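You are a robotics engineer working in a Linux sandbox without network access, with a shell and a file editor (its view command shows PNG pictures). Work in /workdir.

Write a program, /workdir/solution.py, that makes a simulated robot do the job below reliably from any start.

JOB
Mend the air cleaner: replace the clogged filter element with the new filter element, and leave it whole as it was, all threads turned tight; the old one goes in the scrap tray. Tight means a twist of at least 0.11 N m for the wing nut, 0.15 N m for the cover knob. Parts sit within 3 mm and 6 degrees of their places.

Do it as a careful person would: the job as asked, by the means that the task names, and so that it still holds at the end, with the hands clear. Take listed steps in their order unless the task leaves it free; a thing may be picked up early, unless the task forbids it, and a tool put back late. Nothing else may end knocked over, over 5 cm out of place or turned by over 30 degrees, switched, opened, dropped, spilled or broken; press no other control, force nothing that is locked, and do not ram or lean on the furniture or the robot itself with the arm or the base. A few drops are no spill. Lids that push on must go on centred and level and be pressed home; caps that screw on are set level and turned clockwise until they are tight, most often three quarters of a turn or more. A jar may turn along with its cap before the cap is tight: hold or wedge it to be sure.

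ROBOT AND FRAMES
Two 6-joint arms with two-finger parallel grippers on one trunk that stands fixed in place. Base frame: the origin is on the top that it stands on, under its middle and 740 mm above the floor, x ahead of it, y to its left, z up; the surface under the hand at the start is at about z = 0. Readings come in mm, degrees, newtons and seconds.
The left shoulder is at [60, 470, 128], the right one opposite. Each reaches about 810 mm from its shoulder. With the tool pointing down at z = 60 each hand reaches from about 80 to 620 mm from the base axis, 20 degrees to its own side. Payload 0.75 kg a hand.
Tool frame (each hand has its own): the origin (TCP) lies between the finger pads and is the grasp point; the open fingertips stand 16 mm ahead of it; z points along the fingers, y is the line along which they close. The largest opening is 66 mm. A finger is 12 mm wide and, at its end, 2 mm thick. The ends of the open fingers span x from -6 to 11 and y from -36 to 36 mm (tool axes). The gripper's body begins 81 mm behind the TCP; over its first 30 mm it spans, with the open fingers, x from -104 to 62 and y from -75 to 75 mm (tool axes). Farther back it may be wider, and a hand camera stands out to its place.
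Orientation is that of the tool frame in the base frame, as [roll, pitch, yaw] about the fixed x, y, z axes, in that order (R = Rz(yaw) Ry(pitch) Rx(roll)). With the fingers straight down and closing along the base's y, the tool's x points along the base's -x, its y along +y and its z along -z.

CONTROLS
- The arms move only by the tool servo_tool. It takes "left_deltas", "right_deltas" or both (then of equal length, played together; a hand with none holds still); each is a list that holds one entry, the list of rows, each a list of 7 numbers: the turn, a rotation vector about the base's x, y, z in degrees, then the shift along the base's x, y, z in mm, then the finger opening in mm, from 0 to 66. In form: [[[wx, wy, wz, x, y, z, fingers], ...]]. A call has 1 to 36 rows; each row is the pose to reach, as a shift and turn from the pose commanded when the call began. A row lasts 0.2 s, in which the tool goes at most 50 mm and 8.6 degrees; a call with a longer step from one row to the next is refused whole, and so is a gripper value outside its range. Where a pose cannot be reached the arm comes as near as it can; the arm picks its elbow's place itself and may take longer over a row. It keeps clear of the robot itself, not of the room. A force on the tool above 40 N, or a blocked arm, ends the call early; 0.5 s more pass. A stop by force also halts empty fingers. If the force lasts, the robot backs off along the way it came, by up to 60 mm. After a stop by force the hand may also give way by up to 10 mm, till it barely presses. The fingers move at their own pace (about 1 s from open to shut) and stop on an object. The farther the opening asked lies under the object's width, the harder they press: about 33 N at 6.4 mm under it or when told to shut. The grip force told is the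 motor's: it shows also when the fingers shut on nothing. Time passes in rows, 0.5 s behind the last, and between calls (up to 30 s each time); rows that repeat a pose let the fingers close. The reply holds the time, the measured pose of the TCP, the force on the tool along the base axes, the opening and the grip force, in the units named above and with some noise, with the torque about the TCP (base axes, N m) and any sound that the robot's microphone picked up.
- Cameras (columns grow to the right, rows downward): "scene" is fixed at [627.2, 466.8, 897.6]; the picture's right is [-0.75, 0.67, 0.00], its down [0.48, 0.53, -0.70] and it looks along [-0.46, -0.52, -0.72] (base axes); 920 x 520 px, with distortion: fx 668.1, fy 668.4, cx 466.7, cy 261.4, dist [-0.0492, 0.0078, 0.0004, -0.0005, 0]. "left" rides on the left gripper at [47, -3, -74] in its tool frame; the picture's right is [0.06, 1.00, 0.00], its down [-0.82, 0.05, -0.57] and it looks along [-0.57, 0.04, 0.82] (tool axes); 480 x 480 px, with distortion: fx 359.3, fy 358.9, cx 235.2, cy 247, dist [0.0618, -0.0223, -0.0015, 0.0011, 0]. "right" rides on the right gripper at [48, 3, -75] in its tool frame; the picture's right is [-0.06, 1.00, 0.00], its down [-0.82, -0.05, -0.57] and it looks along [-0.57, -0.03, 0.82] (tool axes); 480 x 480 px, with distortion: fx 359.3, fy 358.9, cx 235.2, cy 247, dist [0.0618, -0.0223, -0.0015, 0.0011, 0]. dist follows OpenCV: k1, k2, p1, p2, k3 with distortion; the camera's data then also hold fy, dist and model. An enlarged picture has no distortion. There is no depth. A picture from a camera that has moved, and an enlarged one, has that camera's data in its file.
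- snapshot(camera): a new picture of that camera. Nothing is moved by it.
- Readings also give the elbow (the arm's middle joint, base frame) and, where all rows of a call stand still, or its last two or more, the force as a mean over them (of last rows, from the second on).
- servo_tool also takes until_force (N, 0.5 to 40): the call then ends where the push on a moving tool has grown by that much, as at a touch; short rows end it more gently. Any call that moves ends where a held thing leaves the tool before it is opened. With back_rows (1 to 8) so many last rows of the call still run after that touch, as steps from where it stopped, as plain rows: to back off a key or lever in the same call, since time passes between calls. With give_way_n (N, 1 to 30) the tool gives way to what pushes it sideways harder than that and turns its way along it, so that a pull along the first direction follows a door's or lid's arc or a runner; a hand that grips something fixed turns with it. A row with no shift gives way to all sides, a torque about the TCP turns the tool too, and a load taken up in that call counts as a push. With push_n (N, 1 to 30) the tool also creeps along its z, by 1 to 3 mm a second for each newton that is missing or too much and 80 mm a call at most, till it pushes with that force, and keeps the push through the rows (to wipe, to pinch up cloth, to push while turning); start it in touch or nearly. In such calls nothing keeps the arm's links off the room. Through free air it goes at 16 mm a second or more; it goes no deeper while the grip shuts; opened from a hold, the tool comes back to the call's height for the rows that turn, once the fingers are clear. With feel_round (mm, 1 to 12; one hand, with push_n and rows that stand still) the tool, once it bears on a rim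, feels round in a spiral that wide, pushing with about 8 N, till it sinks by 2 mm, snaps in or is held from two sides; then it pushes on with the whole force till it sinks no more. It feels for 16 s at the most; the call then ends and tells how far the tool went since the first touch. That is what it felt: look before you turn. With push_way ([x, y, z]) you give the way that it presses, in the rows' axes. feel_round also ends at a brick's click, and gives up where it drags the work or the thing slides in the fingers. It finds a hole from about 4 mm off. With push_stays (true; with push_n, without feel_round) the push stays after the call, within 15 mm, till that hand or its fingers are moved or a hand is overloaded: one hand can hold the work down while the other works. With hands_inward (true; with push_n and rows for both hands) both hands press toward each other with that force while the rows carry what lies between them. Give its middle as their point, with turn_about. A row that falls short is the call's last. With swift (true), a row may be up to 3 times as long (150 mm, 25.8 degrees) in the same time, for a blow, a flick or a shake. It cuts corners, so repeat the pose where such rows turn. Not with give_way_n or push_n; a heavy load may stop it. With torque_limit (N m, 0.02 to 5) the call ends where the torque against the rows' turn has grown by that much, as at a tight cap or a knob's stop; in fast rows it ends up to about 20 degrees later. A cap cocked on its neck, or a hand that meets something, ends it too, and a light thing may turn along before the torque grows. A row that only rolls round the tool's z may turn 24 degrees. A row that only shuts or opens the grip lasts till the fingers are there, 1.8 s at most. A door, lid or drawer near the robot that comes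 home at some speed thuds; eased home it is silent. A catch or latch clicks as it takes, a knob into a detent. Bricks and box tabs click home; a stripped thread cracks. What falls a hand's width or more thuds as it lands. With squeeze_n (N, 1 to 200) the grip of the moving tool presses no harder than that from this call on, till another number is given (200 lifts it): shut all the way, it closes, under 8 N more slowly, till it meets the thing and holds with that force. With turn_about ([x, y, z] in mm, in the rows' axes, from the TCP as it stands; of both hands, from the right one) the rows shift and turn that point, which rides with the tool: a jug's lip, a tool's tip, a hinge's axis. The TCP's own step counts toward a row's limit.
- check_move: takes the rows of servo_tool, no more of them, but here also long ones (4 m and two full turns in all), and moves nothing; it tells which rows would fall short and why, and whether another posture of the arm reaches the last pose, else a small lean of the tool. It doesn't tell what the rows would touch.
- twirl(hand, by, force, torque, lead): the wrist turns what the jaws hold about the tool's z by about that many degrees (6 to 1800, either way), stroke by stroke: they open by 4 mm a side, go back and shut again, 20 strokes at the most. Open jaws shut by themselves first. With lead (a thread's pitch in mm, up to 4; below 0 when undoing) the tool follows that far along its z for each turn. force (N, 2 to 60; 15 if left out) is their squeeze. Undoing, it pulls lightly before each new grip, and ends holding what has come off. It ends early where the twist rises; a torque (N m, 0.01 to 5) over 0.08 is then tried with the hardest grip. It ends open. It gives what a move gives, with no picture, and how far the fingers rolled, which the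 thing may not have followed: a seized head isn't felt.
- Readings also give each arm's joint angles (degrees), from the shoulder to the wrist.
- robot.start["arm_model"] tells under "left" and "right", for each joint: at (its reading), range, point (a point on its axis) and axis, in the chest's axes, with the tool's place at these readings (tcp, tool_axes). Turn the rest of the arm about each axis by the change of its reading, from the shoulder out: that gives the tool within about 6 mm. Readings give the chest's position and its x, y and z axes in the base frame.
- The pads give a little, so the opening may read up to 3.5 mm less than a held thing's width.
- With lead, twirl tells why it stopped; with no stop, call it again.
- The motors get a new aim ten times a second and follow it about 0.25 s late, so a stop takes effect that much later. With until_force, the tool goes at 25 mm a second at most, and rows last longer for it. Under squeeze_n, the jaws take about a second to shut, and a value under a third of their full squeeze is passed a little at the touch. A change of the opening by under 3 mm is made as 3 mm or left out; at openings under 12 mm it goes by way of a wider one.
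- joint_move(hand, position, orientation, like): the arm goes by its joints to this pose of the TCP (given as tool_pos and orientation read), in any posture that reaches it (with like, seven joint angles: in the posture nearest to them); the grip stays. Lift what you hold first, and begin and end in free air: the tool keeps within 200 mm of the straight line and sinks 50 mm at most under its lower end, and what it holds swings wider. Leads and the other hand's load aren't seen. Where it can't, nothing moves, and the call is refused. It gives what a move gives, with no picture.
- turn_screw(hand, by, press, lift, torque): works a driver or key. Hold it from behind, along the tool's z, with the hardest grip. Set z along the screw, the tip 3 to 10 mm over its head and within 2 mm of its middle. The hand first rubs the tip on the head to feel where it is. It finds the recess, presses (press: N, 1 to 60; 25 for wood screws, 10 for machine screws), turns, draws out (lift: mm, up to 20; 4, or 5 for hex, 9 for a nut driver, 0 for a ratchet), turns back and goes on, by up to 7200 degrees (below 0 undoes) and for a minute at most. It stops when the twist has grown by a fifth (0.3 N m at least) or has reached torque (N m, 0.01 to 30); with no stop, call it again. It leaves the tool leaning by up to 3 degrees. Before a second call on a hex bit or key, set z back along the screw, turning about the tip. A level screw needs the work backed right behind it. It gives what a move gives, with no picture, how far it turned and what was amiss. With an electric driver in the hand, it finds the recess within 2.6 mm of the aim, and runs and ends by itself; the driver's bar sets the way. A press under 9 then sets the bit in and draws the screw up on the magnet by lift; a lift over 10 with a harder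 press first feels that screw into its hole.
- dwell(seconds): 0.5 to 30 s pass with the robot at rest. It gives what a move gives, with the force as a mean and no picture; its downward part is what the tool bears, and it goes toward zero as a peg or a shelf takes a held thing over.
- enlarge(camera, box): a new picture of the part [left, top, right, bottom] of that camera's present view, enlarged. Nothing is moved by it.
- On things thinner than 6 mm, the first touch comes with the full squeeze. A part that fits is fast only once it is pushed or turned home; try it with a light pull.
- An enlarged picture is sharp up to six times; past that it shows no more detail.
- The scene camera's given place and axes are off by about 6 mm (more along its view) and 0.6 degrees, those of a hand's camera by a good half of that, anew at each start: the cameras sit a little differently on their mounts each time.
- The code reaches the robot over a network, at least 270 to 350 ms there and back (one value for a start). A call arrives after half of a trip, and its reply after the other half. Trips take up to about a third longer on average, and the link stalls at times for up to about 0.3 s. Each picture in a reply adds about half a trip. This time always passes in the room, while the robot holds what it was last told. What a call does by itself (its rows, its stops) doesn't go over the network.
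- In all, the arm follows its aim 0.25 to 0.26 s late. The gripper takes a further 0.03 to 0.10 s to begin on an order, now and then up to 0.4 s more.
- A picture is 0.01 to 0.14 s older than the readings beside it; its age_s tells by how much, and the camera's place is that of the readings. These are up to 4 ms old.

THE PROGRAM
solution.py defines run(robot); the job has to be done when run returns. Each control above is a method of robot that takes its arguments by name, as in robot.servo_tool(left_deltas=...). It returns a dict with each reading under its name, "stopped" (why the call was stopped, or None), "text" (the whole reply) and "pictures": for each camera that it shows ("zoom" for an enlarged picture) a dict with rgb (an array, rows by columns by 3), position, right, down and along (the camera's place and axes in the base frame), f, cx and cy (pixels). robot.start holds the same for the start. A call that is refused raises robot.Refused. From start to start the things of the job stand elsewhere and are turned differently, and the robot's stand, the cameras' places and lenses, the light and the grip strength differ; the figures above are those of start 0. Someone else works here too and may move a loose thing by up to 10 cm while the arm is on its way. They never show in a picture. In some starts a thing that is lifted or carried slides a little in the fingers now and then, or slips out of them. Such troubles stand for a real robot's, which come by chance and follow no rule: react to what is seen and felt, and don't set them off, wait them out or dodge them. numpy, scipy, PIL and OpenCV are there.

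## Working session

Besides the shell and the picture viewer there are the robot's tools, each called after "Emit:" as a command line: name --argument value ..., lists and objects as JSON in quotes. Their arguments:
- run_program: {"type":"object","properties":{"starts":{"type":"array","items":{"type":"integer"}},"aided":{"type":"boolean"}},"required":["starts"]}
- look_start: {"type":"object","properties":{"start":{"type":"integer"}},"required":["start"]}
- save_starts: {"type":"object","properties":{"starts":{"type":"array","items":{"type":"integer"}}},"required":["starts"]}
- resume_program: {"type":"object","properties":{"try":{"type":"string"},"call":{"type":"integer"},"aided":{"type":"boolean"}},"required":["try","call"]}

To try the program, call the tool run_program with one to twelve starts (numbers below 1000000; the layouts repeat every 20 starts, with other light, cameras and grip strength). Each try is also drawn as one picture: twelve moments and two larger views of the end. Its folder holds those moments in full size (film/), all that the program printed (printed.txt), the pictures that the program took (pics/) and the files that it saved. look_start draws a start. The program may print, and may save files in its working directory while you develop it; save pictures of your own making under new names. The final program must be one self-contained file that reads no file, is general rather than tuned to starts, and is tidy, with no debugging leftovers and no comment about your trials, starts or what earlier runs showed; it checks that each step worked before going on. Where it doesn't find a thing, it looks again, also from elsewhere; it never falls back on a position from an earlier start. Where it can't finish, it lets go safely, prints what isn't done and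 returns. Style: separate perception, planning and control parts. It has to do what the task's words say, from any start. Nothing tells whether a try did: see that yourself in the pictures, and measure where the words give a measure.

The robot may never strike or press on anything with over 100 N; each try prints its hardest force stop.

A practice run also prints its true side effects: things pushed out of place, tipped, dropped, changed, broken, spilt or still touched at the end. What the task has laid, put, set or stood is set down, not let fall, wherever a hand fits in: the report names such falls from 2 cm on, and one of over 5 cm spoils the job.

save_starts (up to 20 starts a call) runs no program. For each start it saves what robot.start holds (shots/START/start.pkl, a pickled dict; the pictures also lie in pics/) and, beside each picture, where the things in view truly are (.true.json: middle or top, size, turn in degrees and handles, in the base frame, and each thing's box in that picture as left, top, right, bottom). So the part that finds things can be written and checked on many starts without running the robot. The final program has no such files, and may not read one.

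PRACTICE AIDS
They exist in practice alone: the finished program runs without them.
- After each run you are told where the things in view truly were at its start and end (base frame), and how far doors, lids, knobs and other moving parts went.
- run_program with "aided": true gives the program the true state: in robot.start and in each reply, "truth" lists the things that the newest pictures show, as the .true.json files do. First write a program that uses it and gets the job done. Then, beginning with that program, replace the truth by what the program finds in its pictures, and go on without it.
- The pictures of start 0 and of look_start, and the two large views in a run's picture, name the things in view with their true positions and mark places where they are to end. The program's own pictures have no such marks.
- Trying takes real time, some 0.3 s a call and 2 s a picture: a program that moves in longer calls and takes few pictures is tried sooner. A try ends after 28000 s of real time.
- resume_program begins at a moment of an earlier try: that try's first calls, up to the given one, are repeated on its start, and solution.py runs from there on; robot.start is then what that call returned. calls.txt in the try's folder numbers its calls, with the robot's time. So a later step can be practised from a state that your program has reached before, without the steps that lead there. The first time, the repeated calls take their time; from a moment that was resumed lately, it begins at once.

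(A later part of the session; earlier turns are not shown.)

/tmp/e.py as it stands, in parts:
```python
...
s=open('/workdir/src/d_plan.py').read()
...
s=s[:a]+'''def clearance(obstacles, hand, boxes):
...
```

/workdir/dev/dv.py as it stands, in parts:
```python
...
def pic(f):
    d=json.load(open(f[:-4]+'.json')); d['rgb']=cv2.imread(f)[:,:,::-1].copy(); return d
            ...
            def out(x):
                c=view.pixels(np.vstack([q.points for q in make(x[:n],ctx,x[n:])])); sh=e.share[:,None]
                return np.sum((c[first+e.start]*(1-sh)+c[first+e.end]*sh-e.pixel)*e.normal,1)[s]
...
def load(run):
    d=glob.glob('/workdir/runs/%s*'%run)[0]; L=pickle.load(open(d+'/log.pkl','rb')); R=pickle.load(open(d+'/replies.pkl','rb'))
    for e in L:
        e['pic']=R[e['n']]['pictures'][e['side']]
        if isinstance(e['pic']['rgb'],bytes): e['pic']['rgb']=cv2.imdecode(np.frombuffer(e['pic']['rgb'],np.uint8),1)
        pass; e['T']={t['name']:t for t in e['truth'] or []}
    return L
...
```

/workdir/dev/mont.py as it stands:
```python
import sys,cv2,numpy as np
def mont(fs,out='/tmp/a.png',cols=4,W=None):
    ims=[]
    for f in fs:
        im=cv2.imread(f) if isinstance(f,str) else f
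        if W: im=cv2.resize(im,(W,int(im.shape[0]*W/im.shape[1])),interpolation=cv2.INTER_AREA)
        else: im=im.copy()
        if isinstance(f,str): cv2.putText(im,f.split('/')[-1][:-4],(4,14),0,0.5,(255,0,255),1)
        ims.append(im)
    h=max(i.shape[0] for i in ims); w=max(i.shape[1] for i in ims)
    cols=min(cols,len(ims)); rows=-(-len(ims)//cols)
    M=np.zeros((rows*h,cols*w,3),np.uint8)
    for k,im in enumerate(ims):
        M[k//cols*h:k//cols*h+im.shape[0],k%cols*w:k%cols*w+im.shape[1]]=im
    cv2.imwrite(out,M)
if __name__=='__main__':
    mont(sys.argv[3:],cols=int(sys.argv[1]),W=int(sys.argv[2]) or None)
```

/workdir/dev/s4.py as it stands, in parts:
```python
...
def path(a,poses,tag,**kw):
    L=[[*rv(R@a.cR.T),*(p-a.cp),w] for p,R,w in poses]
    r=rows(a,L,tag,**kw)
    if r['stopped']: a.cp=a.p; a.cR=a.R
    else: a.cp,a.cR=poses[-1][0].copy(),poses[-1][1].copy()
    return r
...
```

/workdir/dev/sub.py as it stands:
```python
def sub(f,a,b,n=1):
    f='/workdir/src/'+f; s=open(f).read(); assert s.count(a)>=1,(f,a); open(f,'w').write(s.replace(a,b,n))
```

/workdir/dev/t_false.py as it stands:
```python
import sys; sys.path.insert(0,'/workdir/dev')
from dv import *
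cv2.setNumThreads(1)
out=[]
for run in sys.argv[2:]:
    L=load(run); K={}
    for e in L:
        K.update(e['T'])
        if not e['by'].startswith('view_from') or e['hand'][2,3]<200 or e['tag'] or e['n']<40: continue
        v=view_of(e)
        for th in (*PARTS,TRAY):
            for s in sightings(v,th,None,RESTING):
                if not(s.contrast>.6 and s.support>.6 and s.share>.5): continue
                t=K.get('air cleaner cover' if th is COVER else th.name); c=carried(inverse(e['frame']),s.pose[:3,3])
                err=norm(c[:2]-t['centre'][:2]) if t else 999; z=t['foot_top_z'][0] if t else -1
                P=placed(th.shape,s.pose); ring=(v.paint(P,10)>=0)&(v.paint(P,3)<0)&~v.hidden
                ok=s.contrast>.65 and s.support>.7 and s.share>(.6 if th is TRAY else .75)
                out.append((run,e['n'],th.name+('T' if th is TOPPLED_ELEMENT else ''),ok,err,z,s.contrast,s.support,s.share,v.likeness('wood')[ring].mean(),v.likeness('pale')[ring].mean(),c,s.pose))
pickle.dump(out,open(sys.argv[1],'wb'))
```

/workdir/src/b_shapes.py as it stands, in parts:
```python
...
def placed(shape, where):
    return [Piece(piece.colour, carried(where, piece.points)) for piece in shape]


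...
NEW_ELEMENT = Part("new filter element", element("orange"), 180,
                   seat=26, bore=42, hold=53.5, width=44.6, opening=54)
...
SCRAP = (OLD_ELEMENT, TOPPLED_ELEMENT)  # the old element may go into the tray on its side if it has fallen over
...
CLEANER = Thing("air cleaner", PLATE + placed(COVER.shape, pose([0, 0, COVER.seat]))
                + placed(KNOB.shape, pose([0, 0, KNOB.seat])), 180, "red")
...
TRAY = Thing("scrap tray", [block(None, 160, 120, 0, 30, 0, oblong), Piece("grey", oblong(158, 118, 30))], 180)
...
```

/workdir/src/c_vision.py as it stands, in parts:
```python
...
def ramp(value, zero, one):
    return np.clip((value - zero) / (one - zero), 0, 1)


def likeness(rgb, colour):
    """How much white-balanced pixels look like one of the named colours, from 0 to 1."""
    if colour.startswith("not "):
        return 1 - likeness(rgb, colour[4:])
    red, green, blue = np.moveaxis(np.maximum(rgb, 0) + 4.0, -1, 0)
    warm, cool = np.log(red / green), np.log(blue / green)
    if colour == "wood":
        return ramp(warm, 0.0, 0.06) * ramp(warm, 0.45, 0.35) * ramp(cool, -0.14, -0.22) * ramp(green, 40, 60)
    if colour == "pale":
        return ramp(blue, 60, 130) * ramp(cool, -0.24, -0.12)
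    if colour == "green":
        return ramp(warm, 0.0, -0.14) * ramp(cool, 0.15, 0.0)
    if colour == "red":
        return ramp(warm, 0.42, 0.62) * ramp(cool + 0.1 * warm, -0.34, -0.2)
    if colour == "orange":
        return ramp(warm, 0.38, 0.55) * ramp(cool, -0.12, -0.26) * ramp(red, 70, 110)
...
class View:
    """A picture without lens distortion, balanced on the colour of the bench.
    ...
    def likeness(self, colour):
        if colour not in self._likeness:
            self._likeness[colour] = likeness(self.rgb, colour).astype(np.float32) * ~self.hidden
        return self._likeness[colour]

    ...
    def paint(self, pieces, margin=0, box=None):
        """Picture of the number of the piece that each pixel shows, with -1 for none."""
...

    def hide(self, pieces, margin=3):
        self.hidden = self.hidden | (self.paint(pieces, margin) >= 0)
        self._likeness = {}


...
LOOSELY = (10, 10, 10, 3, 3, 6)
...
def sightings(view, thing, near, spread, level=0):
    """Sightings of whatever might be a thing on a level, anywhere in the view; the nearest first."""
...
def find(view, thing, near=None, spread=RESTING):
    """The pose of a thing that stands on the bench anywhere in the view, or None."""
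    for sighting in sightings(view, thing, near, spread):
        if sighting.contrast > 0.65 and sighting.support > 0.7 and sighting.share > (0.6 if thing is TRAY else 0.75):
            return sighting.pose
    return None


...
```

View /tmp/a.png

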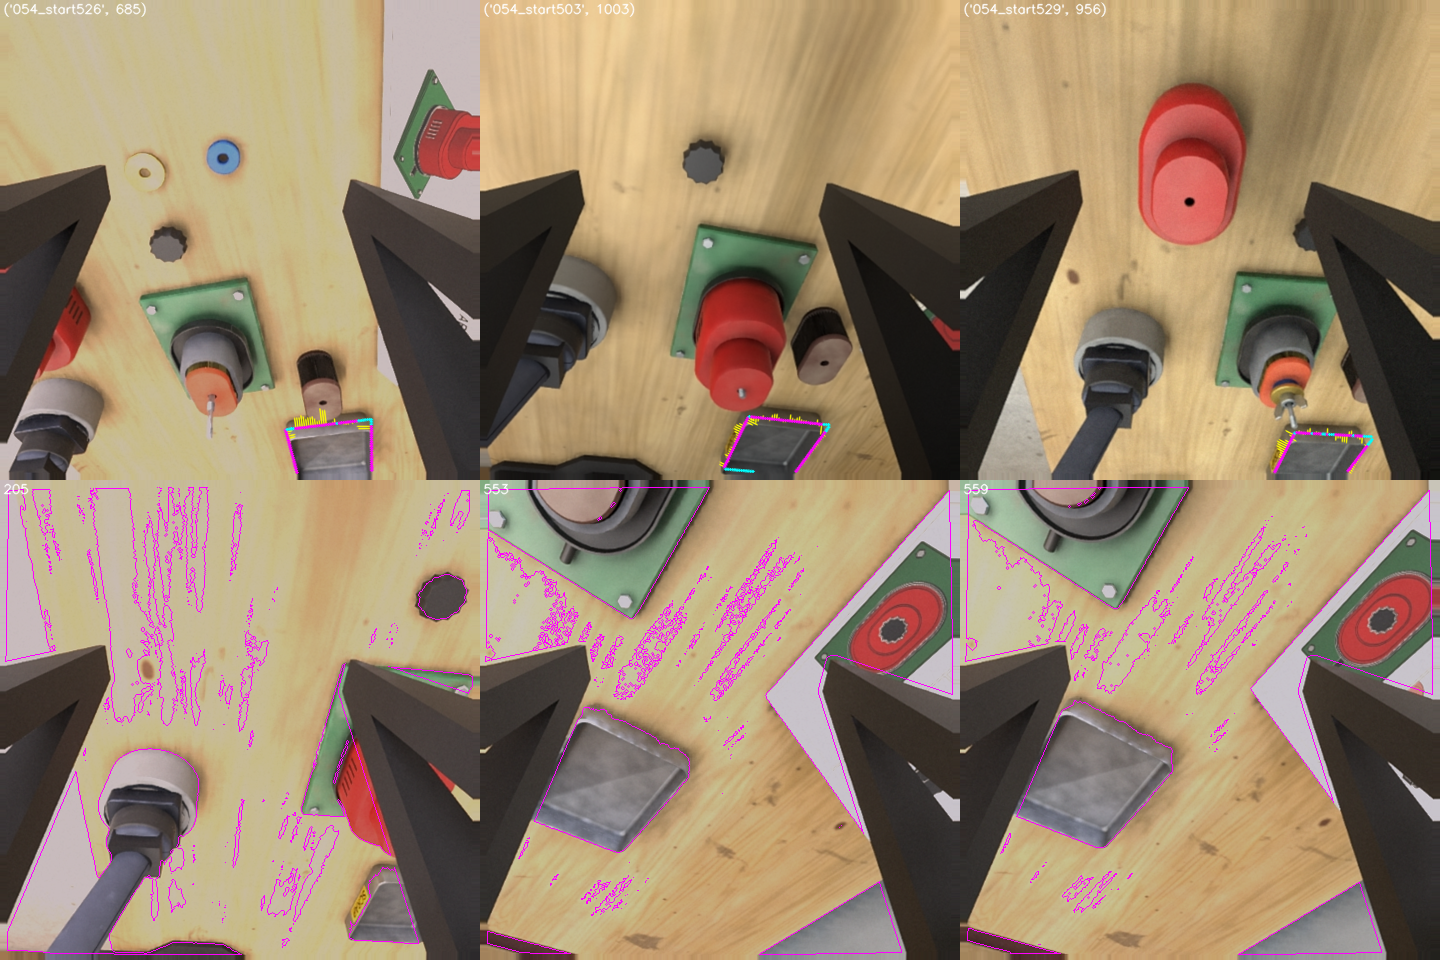

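```bash
cd /workdir && python - <<'E'
import sys; sys.path.insert(0,'/workdir/dev')
from dv import *
rows=[]
for d in sorted(glob.glob('runs/04[789]_*')+glob.glob('runs/05*')):
    try: L=pickle.load(open(d+'/log.pkl','rb'))
    except Exception: continue
    for side in ('left','right'):
        sh=[];W=[];G=[];C=[]
        for e in [e for e in L if e['side']==side and e['hand'][2,3]>200][:14]:
            f=d+'/pics/%03d_%s.png'%(e['n'],side)
            if not os.path.exists(f): continue
            im=cv2.imread(f)[::3,::3,::-1].astype(float); x=im*e['gains']+4; warm=np.log(x[...,0]/x[...,1]); cool=np.log(x[...,2]/x[...,1])
            m=(im[...,0]>=250)&(cool<-.2)&(warm<.03); sh.append(m.mean()); W+=list(warm[m]); G+=list(x[...,1][m]); C+=list(cool[m])
        if sh and max(sh)>.003: rows.append((max(sh),d[5:],side,np.percentile(W,[1,50]),np.percentile(G,[1,50]),np.percentile(C,[1,50,99])))
print(len(glob.glob('runs/04[789]_*')+glob.glob('runs/05*')))
for r in sorted(rows,key=lambda r:-r[0])[:14]: print('%.3f'%r[0],*r[1:])
E
```

```text
62
0.221 054_start526 left [-0.    0.01] [197.83 203.32] [-0.64 -0.25 -0.2 ]
0.074 053_start516 left [-0.02  0.02] [198.12 202.95] [-0.3  -0.27 -0.22]
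0.070 048_start411 right [-0.    0.01] [209.84 215.7 ] [-0.33 -0.29 -0.22]
0.022 053_start516 right [-0.02  0.01] [218.09 221.69] [-0.3  -0.27 -0.24]
0.019 049_start420 right [0.01 0.02] [217.74 221.19] [-0.32 -0.29 -0.26]
0.005 049_start420 left [-0.    0.03] [202.97 204.59] [-0.32 -0.3  -0.27]
0.004 054_start521 left [0.   0.02] [224.49 227.13] [-0.29 -0.28 -0.27]
0.004 050_start433 right [0.01 0.02] [216.06 219.49] [-0.31 -0.3  -0.27]
0.003 054_start526 right [0.01 0.03] [242.36 244.27] [-0.3  -0.26 -0.24]
0.003 049_start433 right [0.01 0.02] [216.19 218.76] [-0.31 -0.3  -0.28]
```

```bash
cd /workdir && grep -E 'SEE (wide washer|wing nut|foam)' runs/054_start526/dev.txt | cut -c1-175 | grep -v 's0.00' | head -50; grep -E 'SEE (wide washer)' runs/053_start516/dev.txt | cut -c1-175 | grep -v 's0.00' | head -20
```

```text
SEE wing nut sight_on_stud<see_on_stud c0.70 s0.77 v0.81 [223.6 71.6 84.9] moved [ 0.1 1.8 0.9 -0. -0. -0.1] ERR [0.2 1.8 0.5] yaw -0.1 tilt 0.0/0
SEE wing nut sight_on_stud<see_on_stud c0.72 s0.68 v0.85 [223.6 71.6 84.9] moved [ 0.2 1.8 0.4 -0. -0. -26. ] ERR [ 0.2 1.9 -0.4] yaw -1.0 tilt 0.0/0
SEE wing nut sight_on_stud<see_on_stud c0.72 s0.72 v0.85 [223.4 71.6 85.7] moved [ 0. 1.8 0.7 -0. 0.1 -23. ] ERR [0. 1.8 0.4] yaw -0.0 tilt 0.1/0
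SEE wing nut sight_on_stud<see_on_stud c0.72 s0.76 v0.86 [223.8 71.3 85.8] moved [ 0.3 1.5 0.1 -0.1 -0.1 -21.6] ERR [ 0.4 1.6 -0.6] yaw -0.6 tilt 0.1/0
SEE wing nut sight_on_stud<see_on_stud c0.71 s0.78 v0.87 [223.4 71.7 87.2] moved [ -0. 1.9 1. 0. 0.1 -12.9] ERR [-0. 1.9 0.9] yaw -0.9 tilt 0.1/0
SEE wing nut sight_on_stud<see_on_stud c0.78 s0.82 v0.86 [224.2 68.2 87.8] moved [ 0.7 -1.6 1. 0.2 -0. -2.7] ERR [ 0.7 -1.6 0.4] yaw 0.3 tilt 0.2/0
SEE wing nut sight_on_stud<see_on_stud c0.70 s0.80 v0.90 [223.6 71.5 87.4] moved [ 0.1 1.7 0.6 0. -0.1 -2.7] ERR [0.1 1.7 0. ] yaw 0.3 tilt 0.1/0
SEE wing nut sight_on_stud<see_on_stud c0.70 s0.78 v0.88 [223.8 71.5 87.9] moved [ 0.4 1.7 0.7 -0.1 -0.1 -1.6] ERR [ 0.4 1.7 -0.4] yaw 0.4 tilt 0.1/0
SEE wing nut sight_on_stud<see_on_stud c0.74 s0.84 v0.91 [223.7 71.6 89. ] moved [ 0.3 1.8 1.2 -0.1 -0.1 -2.3] ERR [0.3 1.8 0.7] yaw -0.3 tilt 0.1/0
SEE wing nut sight_on_stud<see_on_stud c0.74 s0.82 v0.92 [223.6 71.5 89.3] moved [ 0.2 1.7 1. -0. -0.2 -2.4] ERR [ 0.2 1.7 -0.1] yaw -0.4 tilt 0.2/0
SEE wing nut sight_on_stud<see_on_stud c0.76 s0.81 v0.96 [223.6 71.4 89.9] moved [ 0.1 1.6 1.1 -0. -0.1 -1.8] ERR [ 0.1 1.6 -0.5] yaw 0.2 tilt 0.1/0
SEE wing nut sight_on_stud<see_on_stud c0.77 s0.82 v0.94 [223.3 71.5 90.1] moved [-0.2 1.7 0.7 -0. -0.2 -2.2] ERR [-0.2 1.7 -0.3] yaw -0.2 tilt 0.2/0
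SEE wing nut sight_on_stud<see_on_stud c0.78 s0.87 v0.97 [223.6 71.4 91. ] moved [ 0.1 1.6 1.1 0. -0.1 -2.1] ERR [ 0.1 1.6 -0.4] yaw -0.1 tilt 0.1/0
SEE wing nut sight_on_stud<see_on_stud c0.78 s0.87 v0.99 [223.6 71.7 91.8] moved [ 0.2 1.9 1.4 -0. -0.1 -2. ] ERR [0.2 1.9 0.5] yaw -0.0 tilt 0.1/0
SEE wing nut see_held<set_down c0.88 s0.80 v0.71 [150.4 282.8 22.5] moved [ 0.2 2.3 2.2 0.5 -0. 0.3] ERR [1.3 2.4 1.1] yaw 0.6 tilt 0.3/0
SEE wing nut see_held<set_down c0.89 s0.77 v0.72 [150.5 282.5 22.1] moved [ 0.2 2. 1.9 -0. -0. 0.2] ERR [1.4 2.2 0.8] yaw 0.4 tilt 0.3/0
SEE wing nut see_on_bench<set_down c0.80 s0.96 v1.00 [150.1 279. 0.7] moved [ 0.3 -0.7 0.7 -0.1 -0.1 -0.1] ERR [0.9 0.6 0.3] yaw 0.7 tilt 0.1/0
SEE wide washer sight_on_stud<see_on_stud c0.93 s1.00 v0.91 [223.4 71.2 80.2] moved [ 0. 1.4 0.2 0.2 -0. 0.4] ERR [0. 1.4 0.2] yaw 0.0 tilt 0.2/0
SEE wide washer sight_on_stud<see_on_stud c0.93 s0.89 v0.91 [223.8 71.1 79.5] moved [ 0.4 1.3 -0.5 0.2 0.1 0.1] ERR [ 0.4 1.3 -0.5] yaw 0.0 tilt 0.2/0
SEE wide washer see_held<set_down c0.88 s1.00 v0.75 [221.1 300.4 21.4] moved [ 0. 0.6 1. 4.3 -0. -0.4] ERR [2.1 1.4 1.4] yaw 0.0 tilt 4.0/0
SEE wide washer see_on_bench<set_down c0.89 s1.00 v1.00 [219.9 299.4 -0.4] moved [-0.6 -1.3 -0.4 0. -0. -0.9] ERR [ 0.9 0.6 -0.4] yaw 0.0 tilt 0.0/0
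SEE foam sleeve see_sleeve<centre_sleeve c0.78 s0.75 v0.96 [223.5 71.2 26. ] moved [ 0.1 1.4 0. 0.1 0.1 -0. ] ERR [0.1 1.4 0. ] yaw -0.0 tilt 0.1/0
SEE wing nut sightings<find c0.87 s1.00 v0.39 [149.8 277.3 0. ] moved [-2.3 8.5 0. 0. 0. -2.5] ERR [ 0.7 -1. -0.3] yaw -1.8 tilt 0.0/0
SEE wide washer sightings<find c0.86 s0.95 v1.00 [219.4 298.1 -0.5] moved [ 0.2 -0.5 -0.5 0. 0. 0.5] ERR [ 0.3 -0.7 -0.5] yaw 0.0 tilt 0.0/0
SEE wing nut sightings<find c0.73 s0.94 v1.00 [147.7 277.4 0. ] moved [-0.6 -0.3 0. -0. -0. -1. ] ERR [-1.4 -1. -0.3] yaw -0.3 tilt 0.0/0
SEE wide washer see_on_bench<pick c0.86 s1.00 v1.00 [220.2 299.2 -0.8] moved [ 0.8 1.1 -0.3 0. -0. 0.2] ERR [ 1.2 0.4 -0.8] yaw 0.0 tilt 0.0/0
SEE wide washer see_on_bench<pick c0.86 s0.96 v1.00 [220.7 299.5 -0.5] moved [ 0.5 0.3 0.3 -0.1 0. 1. ] ERR [ 1.7 0.7 -0.5] yaw 0.0 tilt 0.0/0
SEE wide washer see_held<slide_on c0.87 s0.80 v0.75 [224. 71.9 132.4] moved [-0.2 0.6 1.8 0.4 0. -1.2] ERR [-0.4 1.1 0.4] yaw 0.0 tilt 0.5/1
SEE wide washer see_held<slide_on c0.87 s0.77 v0.76 [224.1 71.8 132.2] moved [-0.2 0.5 1.7 0. 0. -2.1] ERR [-0.4 1. 0.2] yaw 0.0 tilt 0.2/1
SEE wide washer see_held<slide_on c0.93 s0.96 v0.66 [224.2 70.9 80.6] moved [ 0.1 0.3 0.4 4.1 -0.1 1.8] ERR [0.8 2. 0.6] yaw 0.0 tilt 3.8/0
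SEE wide washer sight_on_stud<seek_on_stud c0.94 s1.00 v0.91 [223.7 70.4 79.5] moved [ 0.3 0.6 -0.5 0.1 0.1 0.9] ERR [ 0.3 1.5 -0.5] yaw 0.0 tilt 0.1/0
SEE wing nut see_on_bench<pick c0.78 s0.99 v1.00 [149.9 279. 0.6] moved [ 2.2 1.6 0.6 -0.1 -0. 0.8] ERR [0.8 0.7 0.3] yaw 0.5 tilt 0.1/0
SEE wing nut see_on_bench<pick c0.79 s0.88 v1.00 [150.2 279.5 1.1] moved [ 0.3 0.5 0.5 -0. 0. 0.4] ERR [1. 1.2 0.7] yaw 0.9 tilt 0.1/0
SEE wing nut see_held<slide_on c0.85 s0.97 v0.70 [222.3 67.6 128.4] moved [-0.1 -0.3 0.2 0.3 -0. -8.5] ERR [-0.1 -1.2 2. ] yaw 0.0 tilt 0.4/0
SEE wing nut see_held<slide_on c0.84 s0.97 v0.69 [222.3 67.3 128.8] moved [-0.1 -0.6 0.6 -0. 0. -8.4] ERR [-0. -1.4 2.5] yaw 0.1 tilt 0.4/0
SEE wing nut see_held<slide_on c0.82 s0.90 v0.57 [223.8 67.8 93. ] moved [ 0.1 -0.4 -0.3 -0.6 0.1 -3.3] ERR [ 0.4 -2. 1.6] yaw -0.1 tilt 0.4/0
SEE wing nut see_held<slide_on c0.81 s0.91 v0.56 [223.9 68.1 92.6] moved [ 0.1 -0.1 -0.7 -0.1 0. -3.4] ERR [ 0.4 -1.7 1.2] yaw -0.3 tilt 0.1/0
SEE wing nut sight_on_stud<see_on_stud c0.84 s0.93 v0.90 [223.9 68.2 92. ] moved [ 0.5 -1.6 1.7 0. -0.3 -14.4] ERR [ 0.4 -1.6 0.7] yaw -0.4 tilt 0.3/0
SEE wing nut sight_on_stud<see_on_stud c0.84 s0.92 v0.94 [224. 68.6 90.7] moved [ 0.6 -1.2 0.9 0.3 -0.1 -0.9] ERR [ 0.6 -1.2 0.3] yaw 0.1 tilt 0.3/0
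SEE wing nut sight_on_stud<see_on_stud c0.84 s0.93 v0.96 [224. 68.7 90. ] moved [ 0.6 -1.1 0.8 0.2 -0.3 -0.5] ERR [ 0.5 -1.2 -0.3] yaw 0.5 tilt 0.4/0
SEE wing nut sight_on_stud<see_on_stud c0.85 s0.94 v0.92 [224.2 68.6 89.6] moved [ 0.8 -1.2 0.9 0.2 -0.1 -1.4] ERR [ 0.8 -1.2 0.3] yaw 0.6 tilt 0.2/0
SEE wing nut sight_on_stud<see_on_stud c0.84 s0.94 v0.92 [223.8 68.5 89.3] moved [ 0.3 -1.3 1.1 0.1 -0.1 -1.2] ERR [ 0.3 -1.3 0.9] yaw -0.2 tilt 0.1/0
SEE wing nut sight_on_stud<see_on_stud c0.82 s0.92 v0.92 [224. 68.5 88.7] moved [ 0.6 -1.3 1. 0.1 -0.1 -1.3] ERR [ 0.6 -1.3 0.4] yaw -0.3 tilt 0.2/0
SEE wing nut sight_on_stud<see_on_stud c0.80 s0.84 v0.90 [224. 68.5 87.7] moved [ 0.6 -1.3 0.6 0.2 -0.1 -1.4] ERR [ 0.5 -1.3 0.4] yaw -0.4 tilt 0.2/0
SEE wing nut sight_on_stud<see_on_stud c0.79 s0.86 v0.88 [223.9 68.6 87.2] moved [ 0.5 -1.2 0.5 0.2 -0.2 -1.4] ERR [ 0.4 -1.3 -0.2] yaw -0.4 tilt 0.3/0
SEE wing nut sight_on_stud<see_on_stud c0.77 s0.83 v0.88 [224. 68.5 86.8] moved [ 0.5 -1.3 0.7 0.1 -0. -0.3] ERR [ 0.5 -1.4 0.4] yaw -0.3 tilt 0.1/0
SEE wing nut sight_on_stud<see_on_stud c0.77 s0.84 v0.85 [224. 68.5 86.1] moved [ 0.6 -1.3 0.5 0.2 -0.1 -0.7] ERR [ 0.5 -1.3 0.7] yaw 0.3 tilt 0.2/0
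SEE wing nut sight_on_stud<see_on_stud c0.78 s0.81 v0.84 [223.8 68.4 85.8] moved [ 0.4 -1.4 0.7 0.1 -0.2 -1. ] ERR [ 0.4 -1.4 0.4] yaw -0.0 tilt 0.2/0
SEE wing nut sight_on_stud<see_on_stud c0.75 s0.82 v0.82 [223.9 68.6 84.4] moved [ 0.5 -1.2 -0.2 0.2 -0.2 -0.9] ERR [ 0.4 -1.2 0. ] yaw 0.1 tilt 0.3/0
SEE wing nut sight_on_stud<seek_on_stud c0.81 s0.78 v0.88 [223.4 71.4 84.5] moved [ -0.1 1.6 0.2 0. 0.1 -48.6] ERR [-0.1 1.6 0.2] yaw 0.4 tilt 0.1/0
SEE wide washer sight_on_stud<see_on_stud c0.95 s1.00 v0.91 [234.2 -28.1 79.2] moved [ 0.1 -1.4 -0.8 -0.2 -0.1 -0. ] ERR [ 0.1 -1.4 -0.8] yaw 0.0 tilt 0.2/0
SEE wide washer sight_on_stud<see_on_stud c0.93 s1.00 v0.91 [233.9 -28.3 78.9] moved [-0.2 -1.6 -1.1 -0.2 -0.1 0.1] ERR [-0.2 -1.6 -1.1] yaw 0.0 tilt 0.3/0
SEE wide washer see_held<set_down c0.91 s0.97 v0.76 [ 158.2 -145. 18.7] moved [-0.1 0.2 -0.8 -1.9 -0.5 0.2] ERR [-0.2 0.3 -0.3] yaw 0.0 tilt 1.7/1
SEE wide washer see_held<set_down c0.91 s0.97 v0.75 [ 158.1 -144.6 19.6] moved [-0.1 0.6 0.1 -0. -0. -0.4] ERR [-0.3 0.6 0.6] yaw 0.0 tilt 0.2/1
SEE wide washer see_on_bench<set_down c0.87 s0.97 v1.00 [ 158.2 -146.2 -0.9] moved [ 0.1 -0.7 -0.9 0. -0. 2.4] ERR [-0.2 0. -0.9] yaw 0.0 tilt 0.0/0
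SEE wide washer see_on_bench<pick c0.87 s1.00 v1.00 [ 158.2 -146.5 -0.8] moved [ 0. -0.2 0.1 -0. -0.1 -0.6] ERR [-0.1 -0.2 -0.8] yaw 0.0 tilt 0.1/0
SEE wide washer see_on_bench<pick c0.92 s0.97 v1.00 [ 157.7 -145.8 0. ] moved [-0.5 0.6 0.9 -0. -0. -0.1] ERR [-0.6 0.5 0. ] yaw 0.0 tilt 0.1/0
SEE wide washer see_held<slide_on c0.89 s0.99 v0.75 [234.2 -30. 131.5] moved [-0. -1.1 1. 0.2 0. 1.9] ERR [ 0.1 -2.3 0.5] yaw 0.0 tilt 0.3/1
SEE wide washer see_held<slide_on c0.89 s0.99 v0.75 [234.2 -30.1 131.6] moved [-0. -1.1 1.1 -0. 0. 1.9] ERR [ 0.1 -2.3 0.6] yaw 0.0 tilt 0.4/1
SEE wide washer see_held<slide_on c0.94 s1.00 v0.65 [234.1 -27.8 80.3] moved [ 0. 0.6 -0.8 -3.1 -0.1 1.7] ERR [-0.1 -2. 0.3] yaw 0.0 tilt 3.8/1
SEE wide washer see_held<slide_on c0.94 s0.94 v0.68 [234.1 -27. 78.7] moved [ 0.1 1.4 -2.3 -0.1 0. 0.6] ERR [-0.1 -1.2 -1.3] yaw 0.0 tilt 1.2/1
SEE wide washer sight_on_stud<seek_on_stud c0.95 s0.99 v0.90 [234.2 -26.3 77.8] moved [ 0. 0.4 -2.2 -0.2 -0.1 -0.7] ERR [ 0. -0.6 -2.2] yaw 0.0 tilt 0.2/0
```

```bash
cd /workdir && python - <<'E'
import sys; sys.path.insert(0,'/workdir/dev')
from sub import sub
sub('c_vision.py','return ramp(warm, 0.0, 0.06) * ramp(warm, 0.45, 0.35)','return ramp(warm, -0.07, -0.01) * ramp(warm, 0.45, 0.35)')
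E
sed -i 's/s.contrast>.6 and s.support>.6 and s.share>.5/s.contrast>.45 and s.support>.55 and s.share>.5/' dev/t_false.py
(timeout 560 python dev/t_false.py /tmp/f1.pkl 054_start543 054_start523 054_start526 054_start533 054_start535 054_start520 052_start407 052_start412 052_start413 052_start414 052_start415 052_start416 053_start516 053_start500 048_start411 &
timeout 560 python dev/t_false.py /tmp/f2.pkl 054_start503 054_start529 054_start532 054_start537 054_start538 054_start521 052_start417 052_start418 052_start419 052_start422 052_start424 052_start426 053_start502 053_start505 053_start513; wait); python - <<'E'
import pickle,numpy as np
np.set_printoptions(precision=2,suppress=True,linewidth=200)
O=pickle.load(open('/tmp/f1.pkl','rb'))+pickle.load(open('/tmp/f2.pkl','rb'))
T=[o for o in O if o[4]<12 and o[5]<6 and o[8]>.75]
for n in sorted({o[2] for o in T}):
    w=np.array([o[6:10] for o in T if o[2]==n]); print(n,len(w),'c',np.percentile(w[:,0],[0,5,25,50]),'s',np.percentile(w[:,1],[0,5,25,50]),'wood',np.percentile(w[:,3],[0,2]))
for o in O:
    if not(o[4]<12 and o[5]<6) and o[9]>.1 and o[7]>.62 and o[8]>.6: print(o[0],o[1],o[2],'err %.0f z %.0f c%.2f s%.2f v%.2f wood %.2f pale %.2f'%o[4:11],o[11][:2].round())
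E
```

```text
clogged filter element 272 c [0.86 0.9  0.92 0.94] s [0.56 0.62 0.74 0.84] wood [0. 0.]
clogged filter elementT 7 c [0.67 0.69 0.77 0.84] s [0.58 0.58 0.59 0.61] wood [0.75 0.76]
cover 110 c [0.55 0.81 0.9  0.93] s [0.7  0.8  0.89 0.97] wood [0.58 0.67]
cover knob 230 c [0.47 0.77 0.85 0.88] s [0.55 0.79 0.92 0.99] wood [0.68 0.72]
new filter element 147 c [0.65 0.92 0.95 0.96] s [0.62 0.94 0.98 1.  ] wood [0.47 0.73]
scrap tray 261 c [0.72 0.84 0.96 0.98] s [0.6  0.65 0.71 0.82] wood [0.73 0.8 ]
sealing washer 90 c [0.45 0.51 0.68 0.79] s [0.67 0.87 0.96 1.  ] wood [0.75 0.78]
wide washer 152 c [0.52 0.77 0.83 0.87] s [0.57 0.62 0.68 0.77] wood [0.67 0.74]
wing nut 138 c [0.56 0.66 0.74 0.78] s [0.57 0.67 0.93 0.98] wood [0.8  0.99]
054_start543 64 cover err 26 z 26 c0.87 s0.67 v0.66 wood 0.35 pale 0.07 [175.  -6.]
054_start543 73 cover err 10 z 26 c0.75 s0.70 v0.67 wood 0.13 pale 0.17 [176.  11.]
054_start543 628 cover knob err 93 z 0 c0.54 s0.71 v1.00 wood 0.53 pale 0.13 [203. 193.]
054_start543 631 cover knob err 92 z 0 c0.57 s0.69 v1.00 wood 0.62 pale 0.00 [202. 192.]
054_start543 1081 cover err 26 z 26 c0.77 s0.71 v0.63 wood 0.40 pale 0.07 [176.  -7.]
054_start523 66 cover err 11 z 26 c0.77 s0.65 v0.67 wood 0.15 pale 0.16 [174.  11.]
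054_start523 278 cover knob err 90 z 0 c0.58 s0.71 v1.00 wood 0.42 pale 0.02 [206. 190.]
054_start526 685 scrap tray err 23 z 0 c0.93 s0.71 v0.81 wood 0.86 pale 0.09 [ 351. -177.]
054_start526 754 sealing washer err 101 z 72 c0.72 s0.65 v0.61 wood 0.12 pale 0.10 [262. -26.]
054_start526 805 scrap tray err 29 z 0 c0.92 s0.66 v0.69 wood 0.84 pale 0.05 [ 352. -171.]
054_start526 1222 cover knob err 166 z 110 c0.69 s0.68 v0.64 wood 0.72 pale 0.19 [354. -41.]
054_start533 63 cover err 32 z 26 c0.88 s0.65 v0.64 wood 0.37 pale 0.06 [121. -61.]
054_start533 1165 wide washer err 460 z 80 c0.57 s0.73 v1.00 wood 0.11 pale 0.89 [543. 173.]
054_start533 1168 wide washer err 461 z 80 c0.56 s0.71 v1.00 wood 0.11 pale 0.88 [544. 174.]
054_start520 643 new filter element err 38 z 26 c0.82 s0.70 v0.68 wood 0.39 pale 0.09 [182. -33.]
054_start520 1165 clogged filter element err 249 z 0 c0.58 s0.67 v1.00 wood 0.31 pale 0.17 [ 218. -243.]
054_start520 1165 clogged filter elementT err 311 z 0 c0.61 s0.74 v0.62 wood 0.37 pale 0.38 [ 241. -312.]
054_start520 1205 clogged filter elementT err 548 z 4 c0.60 s0.67 v0.66 wood 0.38 pale 0.35 [ 242. -310.]
052_start412 728 scrap tray err 15 z 0 c0.95 s0.91 v0.61 wood 0.84 pale 0.09 [ 350. -186.]
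052_start413 63 cover err 33 z 26 c0.88 s0.65 v0.62 wood 0.38 pale 0.05 [120. -61.]
052_start413 704 scrap tray err 23 z 0 c0.91 s0.69 v0.80 wood 1.00 pale 0.00 [ 250. -277.]
052_start413 963 scrap tray err 21 z 0 c0.93 s0.75 v0.63 wood 0.93 pale 0.06 [ 252. -280.]
052_start413 1151 wide washer err 486 z 80 c0.56 s0.69 v0.99 wood 0.12 pale 0.88 [561. 193.]
052_start413 1154 wide washer err 486 z 80 c0.57 s0.77 v1.00 wood 0.13 pale 0.87 [560. 194.]
052_start414 57 clogged filter elementT err 999 z -1 c0.57 s0.62 v1.00 wood 0.25 pale 0.38 [-22.  42.]
052_start414 69 scrap tray err 566 z 0 c0.96 s0.62 v0.72 wood 0.77 pale 0.23 [539. 436.]
052_start414 1131 clogged filter elementT err 430 z 0 c0.57 s0.68 v0.62 wood 0.38 pale 0.16 [ 245. -367.]
052_start415 681 scrap tray err 27 z 0 c0.95 s0.71 v0.72 wood 0.83 pale 0.08 [ 350. -173.]
052_start416 1192 cover knob err 268 z 110 c0.59 s0.64 v0.66 wood 0.11 pale 0.05 [ 302. -275.]
053_start516 1094 clogged filter elementT err 361 z 0 c0.60 s0.67 v1.00 wood 0.21 pale 0.49 [-18. -40.]
053_start500 57 scrap tray err 12 z 0 c0.96 s0.68 v1.00 wood 0.84 pale 0.03 [ 46. 211.]
053_start500 66 cover knob err 365 z 110 c0.69 s0.71 v0.73 wood 0.92 pale 0.03 [ 86. 285.]
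053_start500 1208 clogged filter elementT err 544 z 4 c0.57 s0.63 v0.63 wood 0.39 pale 0.24 [ 241. -310.]
048_start411 57 clogged filter elementT err 999 z -1 c0.57 s0.64 v1.00 wood 0.30 pale 0.42 [-19.  41.]
048_start411 615 scrap tray err 14 z 0 c0.96 s0.92 v0.63 wood 0.99 pale 0.00 [101. 236.]
048_start411 694 clogged filter elementT err 367 z 0 c0.58 s0.66 v1.00 wood 0.29 pale 0.43 [-20.  42.]
048_start411 700 clogged filter elementT err 20 z 0 c0.69 s0.68 v1.00 wood 0.87 pale 0.00 [345.  27.]
048_start411 803 scrap tray err 12 z 0 c0.91 s0.71 v0.80 wood 0.99 pale 0.00 [ 99. 238.]
054_start503 57 cover err 26 z 26 c0.81 s0.63 v0.75 wood 0.32 pale 0.03 [176.  -6.]
054_start503 66 cover err 10 z 26 c0.78 s0.66 v0.67 wood 0.13 pale 0.16 [174.  12.]
054_start503 1003 scrap tray err 14 z 0 c0.83 s0.72 v1.00 wood 0.80 pale 0.03 [ 302. -236.]
054_start529 57 cover err 26 z 26 c0.89 s0.76 v0.62 wood 0.32 pale 0.04 [176.  -5.]
054_start529 956 scrap tray err 20 z 0 c0.93 s0.72 v0.66 wood 0.90 pale 0.07 [ 303. -230.]
054_start538 1252 cover err 49 z 26 c0.82 s0.65 v0.69 wood 0.34 pale 0.01 [179. 169.]
054_start521 57 clogged filter elementT err 999 z -1 c0.52 s0.63 v1.00 wood 0.28 pale 0.48 [-22.  42.]
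054_start521 69 clogged filter element err 999 z -1 c0.50 s0.71 v0.76 wood 0.48 pale 0.02 [-181.  530.]
054_start521 814 new filter element err 26 z 26 c0.54 s0.71 v0.64 wood 0.33 pale 0.09 [232. -96.]
054_start521 1218 clogged filter elementT err 412 z 0 c0.57 s0.67 v0.62 wood 0.37 pale 0.23 [ 307. -347.]
052_start417 736 cover knob err 258 z 0 c0.49 s0.64 v1.00 wood 0.39 pale 0.23 [241.  -7.]
052_start417 736 clogged filter elementT err 21 z 0 c0.71 s0.65 v1.00 wood 0.65 pale 0.08 [250. -46.]
052_start417 739 clogged filter elementT err 21 z 0 c0.71 s0.65 v1.00 wood 0.65 pale 0.18 [247. -46.]
052_start417 752 cover knob err 203 z 0 c0.69 s0.64 v1.00 wood 0.47 pale 0.01 [338. 231.]
052_start417 755 cover knob err 212 z 0 c0.66 s0.63 v1.00 wood 0.72 pale 0.00 [347. 231.]
052_start417 761 cover knob err 207 z 0 c0.57 s0.76 v1.00 wood 0.52 pale 0.01 [342. 220.]
052_start418 57 clogged filter elementT err 999 z -1 c0.58 s0.63 v1.00 wood 0.47 pale 0.28 [-23. -41.]
052_start418 505 clogged filter elementT err 259 z 26 c0.59 s0.68 v1.00 wood 0.46 pale 0.29 [-23. -41.]
052_start419 57 clogged filter elementT err 999 z -1 c0.58 s0.71 v1.00 wood 0.30 pale 0.46 [-16. -39.]
052_start419 1012 clogged filter elementT err 373 z 0 c0.57 s0.67 v1.00 wood 0.30 pale 0.46 [-17. -39.]
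052_start419 1021 scrap tray err 16 z 0 c0.95 s0.68 v0.69 wood 0.88 pale 0.09 [ 354. -185.]
052_start419 1064 cover err 17 z 26 c0.77 s0.64 v0.64 wood 0.40 pale 0.06 [240.  55.]
052_start422 44 cover knob err 151 z 110 c0.54 s0.64 v1.00 wood 0.36 pale 0.00 [  52. -254.]
052_start422 48 new filter element err 31 z 0 c0.97 s1.00 v0.67 wood 1.00 pale 0.00 [  40. -243.]
052_start422 78 cover knob err 361 z 110 c0.61 s0.66 v1.00 wood 0.92 pale 0.03 [ 36. 231.]
052_start422 591 clogged filter element err 638 z 26 c0.47 s0.66 v1.00 wood 0.54 pale 0.00 [176. 516.]
052_start422 823 clogged filter elementT err 173 z 0 c0.59 s0.64 v1.00 wood 0.20 pale 0.44 [-19.  37.]
052_start422 829 cover knob err 530 z 0 c0.69 s0.71 v0.99 wood 0.95 pale 0.02 [ 35. 231.]
052_start422 835 clogged filter element err 565 z 0 c0.61 s0.95 v0.84 wood 0.46 pale 0.00 [-181.  516.]
052_start422 873 cover knob err 528 z 0 c0.69 s0.73 v0.92 wood 0.95 pale 0.02 [ 37. 230.]
052_start422 879 clogged filter element err 566 z 0 c0.57 s0.90 v0.90 wood 0.44 pale 0.00 [-183.  517.]
052_start424 60 scrap tray err 13 z 0 c0.96 s0.93 v1.00 wood 1.00 pale 0.00 [ 300. -237.]
052_start424 63 scrap tray err 13 z 0 c0.96 s0.74 v1.00 wood 1.00 pale 0.00 [ 302. -237.]
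052_start424 620 scrap tray err 17 z 0 c0.95 s0.74 v0.67 wood 0.96 pale 0.04 [ 301. -233.]
052_start426 43 new filter element err 22 z 0 c0.97 s1.00 v0.62 wood 1.00 pale 0.00 [334. 198.]
052_start426 1069 clogged filter elementT err 19 z 0 c0.68 s0.69 v1.00 wood 0.86 pale 0.00 [119. -73.]
053_start502 44 cover knob err 152 z 110 c0.55 s0.62 v1.00 wood 0.38 pale 0.00 [  52. -255.]
053_start502 48 new filter element err 30 z 0 c0.97 s1.00 v0.77 wood 1.00 pale 0.00 [  46. -241.]
053_start502 84 scrap tray err 588 z 0 c0.95 s0.65 v0.75 wood 0.81 pale 0.19 [499. 461.]
053_start502 749 clogged filter element err 454 z 0 c0.50 s0.79 v1.00 wood 0.46 pale 0.00 [159. 518.]
053_start502 749 scrap tray err 587 z 0 c0.96 s0.65 v0.74 wood 0.81 pale 0.19 [498. 462.]
053_start502 1486 cover err 36 z 26 c0.91 s0.64 v0.68 wood 0.50 pale 0.00 [ 149. -141.]
053_start505 596 sealing washer err 6 z 12 c0.79 s1.00 v1.00 wood 0.12 pale 0.09 [169. -97.]
053_start505 599 sealing washer err 6 z 12 c0.85 s1.00 v1.00 wood 0.18 pale 0.02 [163. -98.]
053_start505 602 sealing washer err 6 z 12 c0.80 s1.00 v1.00 wood 0.26 pale 0.23 [ 173. -102.]
053_start505 605 clogged filter elementT err 199 z 26 c0.59 s0.65 v1.00 wood 0.37 pale 0.35 [-19.  41.]
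053_start505 614 sealing washer err 7 z 12 c0.84 s1.00 v1.00 wood 0.19 pale 0.00 [162. -98.]
053_start505 617 sealing washer err 7 z 12 c0.80 s1.00 v1.00 wood 0.16 pale 0.13 [169. -95.]
053_start505 621 clogged filter elementT err 66 z 26 c0.72 s0.65 v0.64 wood 0.21 pale 0.16 [169. -86.]
053_start505 625 sealing washer err 2 z 12 c0.80 s1.00 v1.00 wood 0.17 pale 0.18 [ 169. -101.]
053_start505 628 sealing washer err 4 z 12 c0.86 s1.00 v1.00 wood 0.27 pale 0.03 [ 163. -103.]
053_start505 631 sealing washer err 6 z 12 c0.82 s0.91 v1.00 wood 0.32 pale 0.24 [ 172. -105.]
053_start505 890 cover knob err 790 z 0 c0.67 s0.67 v0.61 wood 0.46 pale 0.53 [-368.  184.]
053_start505 919 cover knob err 789 z 0 c0.65 s0.65 v0.65 wood 0.43 pale 0.55 [-367.  182.]
053_start513 63 cover err 32 z 26 c0.85 s0.65 v0.66 wood 0.37 pale 0.05 [119. -60.]
053_start513 196 scrap tray err 15 z 0 c0.96 s0.85 v0.62 wood 0.82 pale 0.05 [ 250. -285.]
053_start513 1104 scrap tray err 20 z 0 c0.95 s0.81 v0.66 wood 1.00 pale 0.00 [ 250. -280.]
```

```bash
cd /workdir && python - <<'E'
import sys; sys.path.insert(0,'/workdir/dev')
from sub import sub
sub('c_vision.py','''    for sighting in sightings(view, thing, near, spread):
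        if sighting.contrast > 0.65 and sighting.support > 0.7 and sighting.share > (0.6 if thing is TRAY else 0.75):
            return sighting.pose
    return None
''','''    for where, contrast, support, share in sightings(view, thing, near, spread):
        if contrast > 0.65 and support > max(0.7, 1.5 - contrast) and share > (0.6 if thing is TRAY else 0.75):
            if thing in SCRAP or view.wood_around(placed(thing.shape, where)) > 0.25:  # else it is a picture of it
                return where
    return None
''')
sub('c_vision.py','''    def hide(self, pieces, margin=3):''','''    def wood_around(self, pieces):
        """How much of a band around the pieces shows the bench."""
        band = (self.paint(pieces, 10) >= 0) & (self.paint(pieces, 3) < 0) & ~self.hidden
        return self.likeness("wood")[band].sum() / max(1, band.sum())

    def hide(self, pieces, margin=3):''')
import pickle,numpy as np
O=pickle.load(open('/tmp/f1.pkl','rb'))+pickle.load(open('/tmp/f2.pkl','rb'))
new=lambda o:o[3] and o[7]>1.5-o[6] and(o[9]>.25 or 'clogged' in o[2])
for n in sorted({o[2] for o in O}):
    T=[o for o in O if o[2]==n and o[4]<32 and o[5]<6 and o[3]]; print(n,len(T),sum(map(new,T)))
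for o in O:
    if not(o[4]<32 and o[5]<6) and new(o): print(o[0],o[1],o[2],'err %.0f z %.0f c%.2f s%.2f v%.2f wood %.2f pale %.2f'%o[4:11],o[11][:2].round())
E
cat > dev/t_first.py <<'E'
import sys; sys.path.insert(0,'/workdir/dev')
from dv import *
for d in sorted(glob.glob('/workdir/runs/04[78]_*')+glob.glob('/workdir/runs/05[234]_*')):
    v=View(pic(d+'/pics/'+[f for f in sorted(os.listdir(d+'/pics')) if f.endswith('scene.png')][1])); out=[]
    for th in (CLEANER,NEW_ELEMENT):
        S=list(sightings(v,th,None,LOOSELY)); s=max(S,key=lambda s:s.contrast+s.support) if S else None
        old=s and s.contrast>.65 and s.support>.7 and s.share>.75
        if old and (find(v,th,spread=LOOSELY) is None or v.wood_around(placed(th.shape,s.pose))<.5) or not old: out.append((th.name,bool(old),s and np.round(s[1:],2),s and round(float(v.wood_around(placed(th.shape,s.pose))),2)))
    if out: print(d[14:],out)
E
python dev/t_first.py
```

```text
clogged filter element 219 219
clogged filter elementT 0 0
cover 109 108
cover knob 224 223
new filter element 147 147
scrap tray 254 254
sealing washer 73 72
wide washer 100 99
wing nut 125 120
053_start505 602 sealing washer err 6 z 12 c0.80 s1.00 v1.00 wood 0.26 pale 0.23 [ 173. -102.]
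053_start505 628 sealing washer err 4 z 12 c0.86 s1.00 v1.00 wood 0.27 pale 0.03 [ 163. -103.]
053_start505 631 sealing washer err 6 z 12 c0.82 s0.91 v1.00 wood 0.32 pale 0.24 [ 172. -105.]
048_start404 [('new filter element', False, None, None)]
048_start405 [('new filter element', False, array([0.64, 0.94, 1.  ]), 1.0)]
052_start415 [('air cleaner', True, array([0.67, 0.76, 1.  ]), 0.67), ('new filter element', False, array([0.49, 0.59, 1.  ]), 0.51)]
052_start422 [('new filter element', False, None, None)]
052_start424 [('new filter element', True, array([0.67, 0.72, 1.  ]), 0.74)]
052_start426 [('air cleaner', False, array([0.49, 0.56, 1.  ]), 0.55), ('new filter element', False, None, None)]
053_start502 [('new filter element', False, array([0.24, 0.  , 0.  ]), 0.2)]
053_start505 [('air cleaner', False, array([0.52, 0.54, 1.  ]), 0.71)]
053_start516 [('new filter element', False, array([0.52, 0.85, 1.  ]), 0.92)]
054_start543 [('new filter element', False, array([0.72, 0.66, 1.  ]), 0.54)]
```

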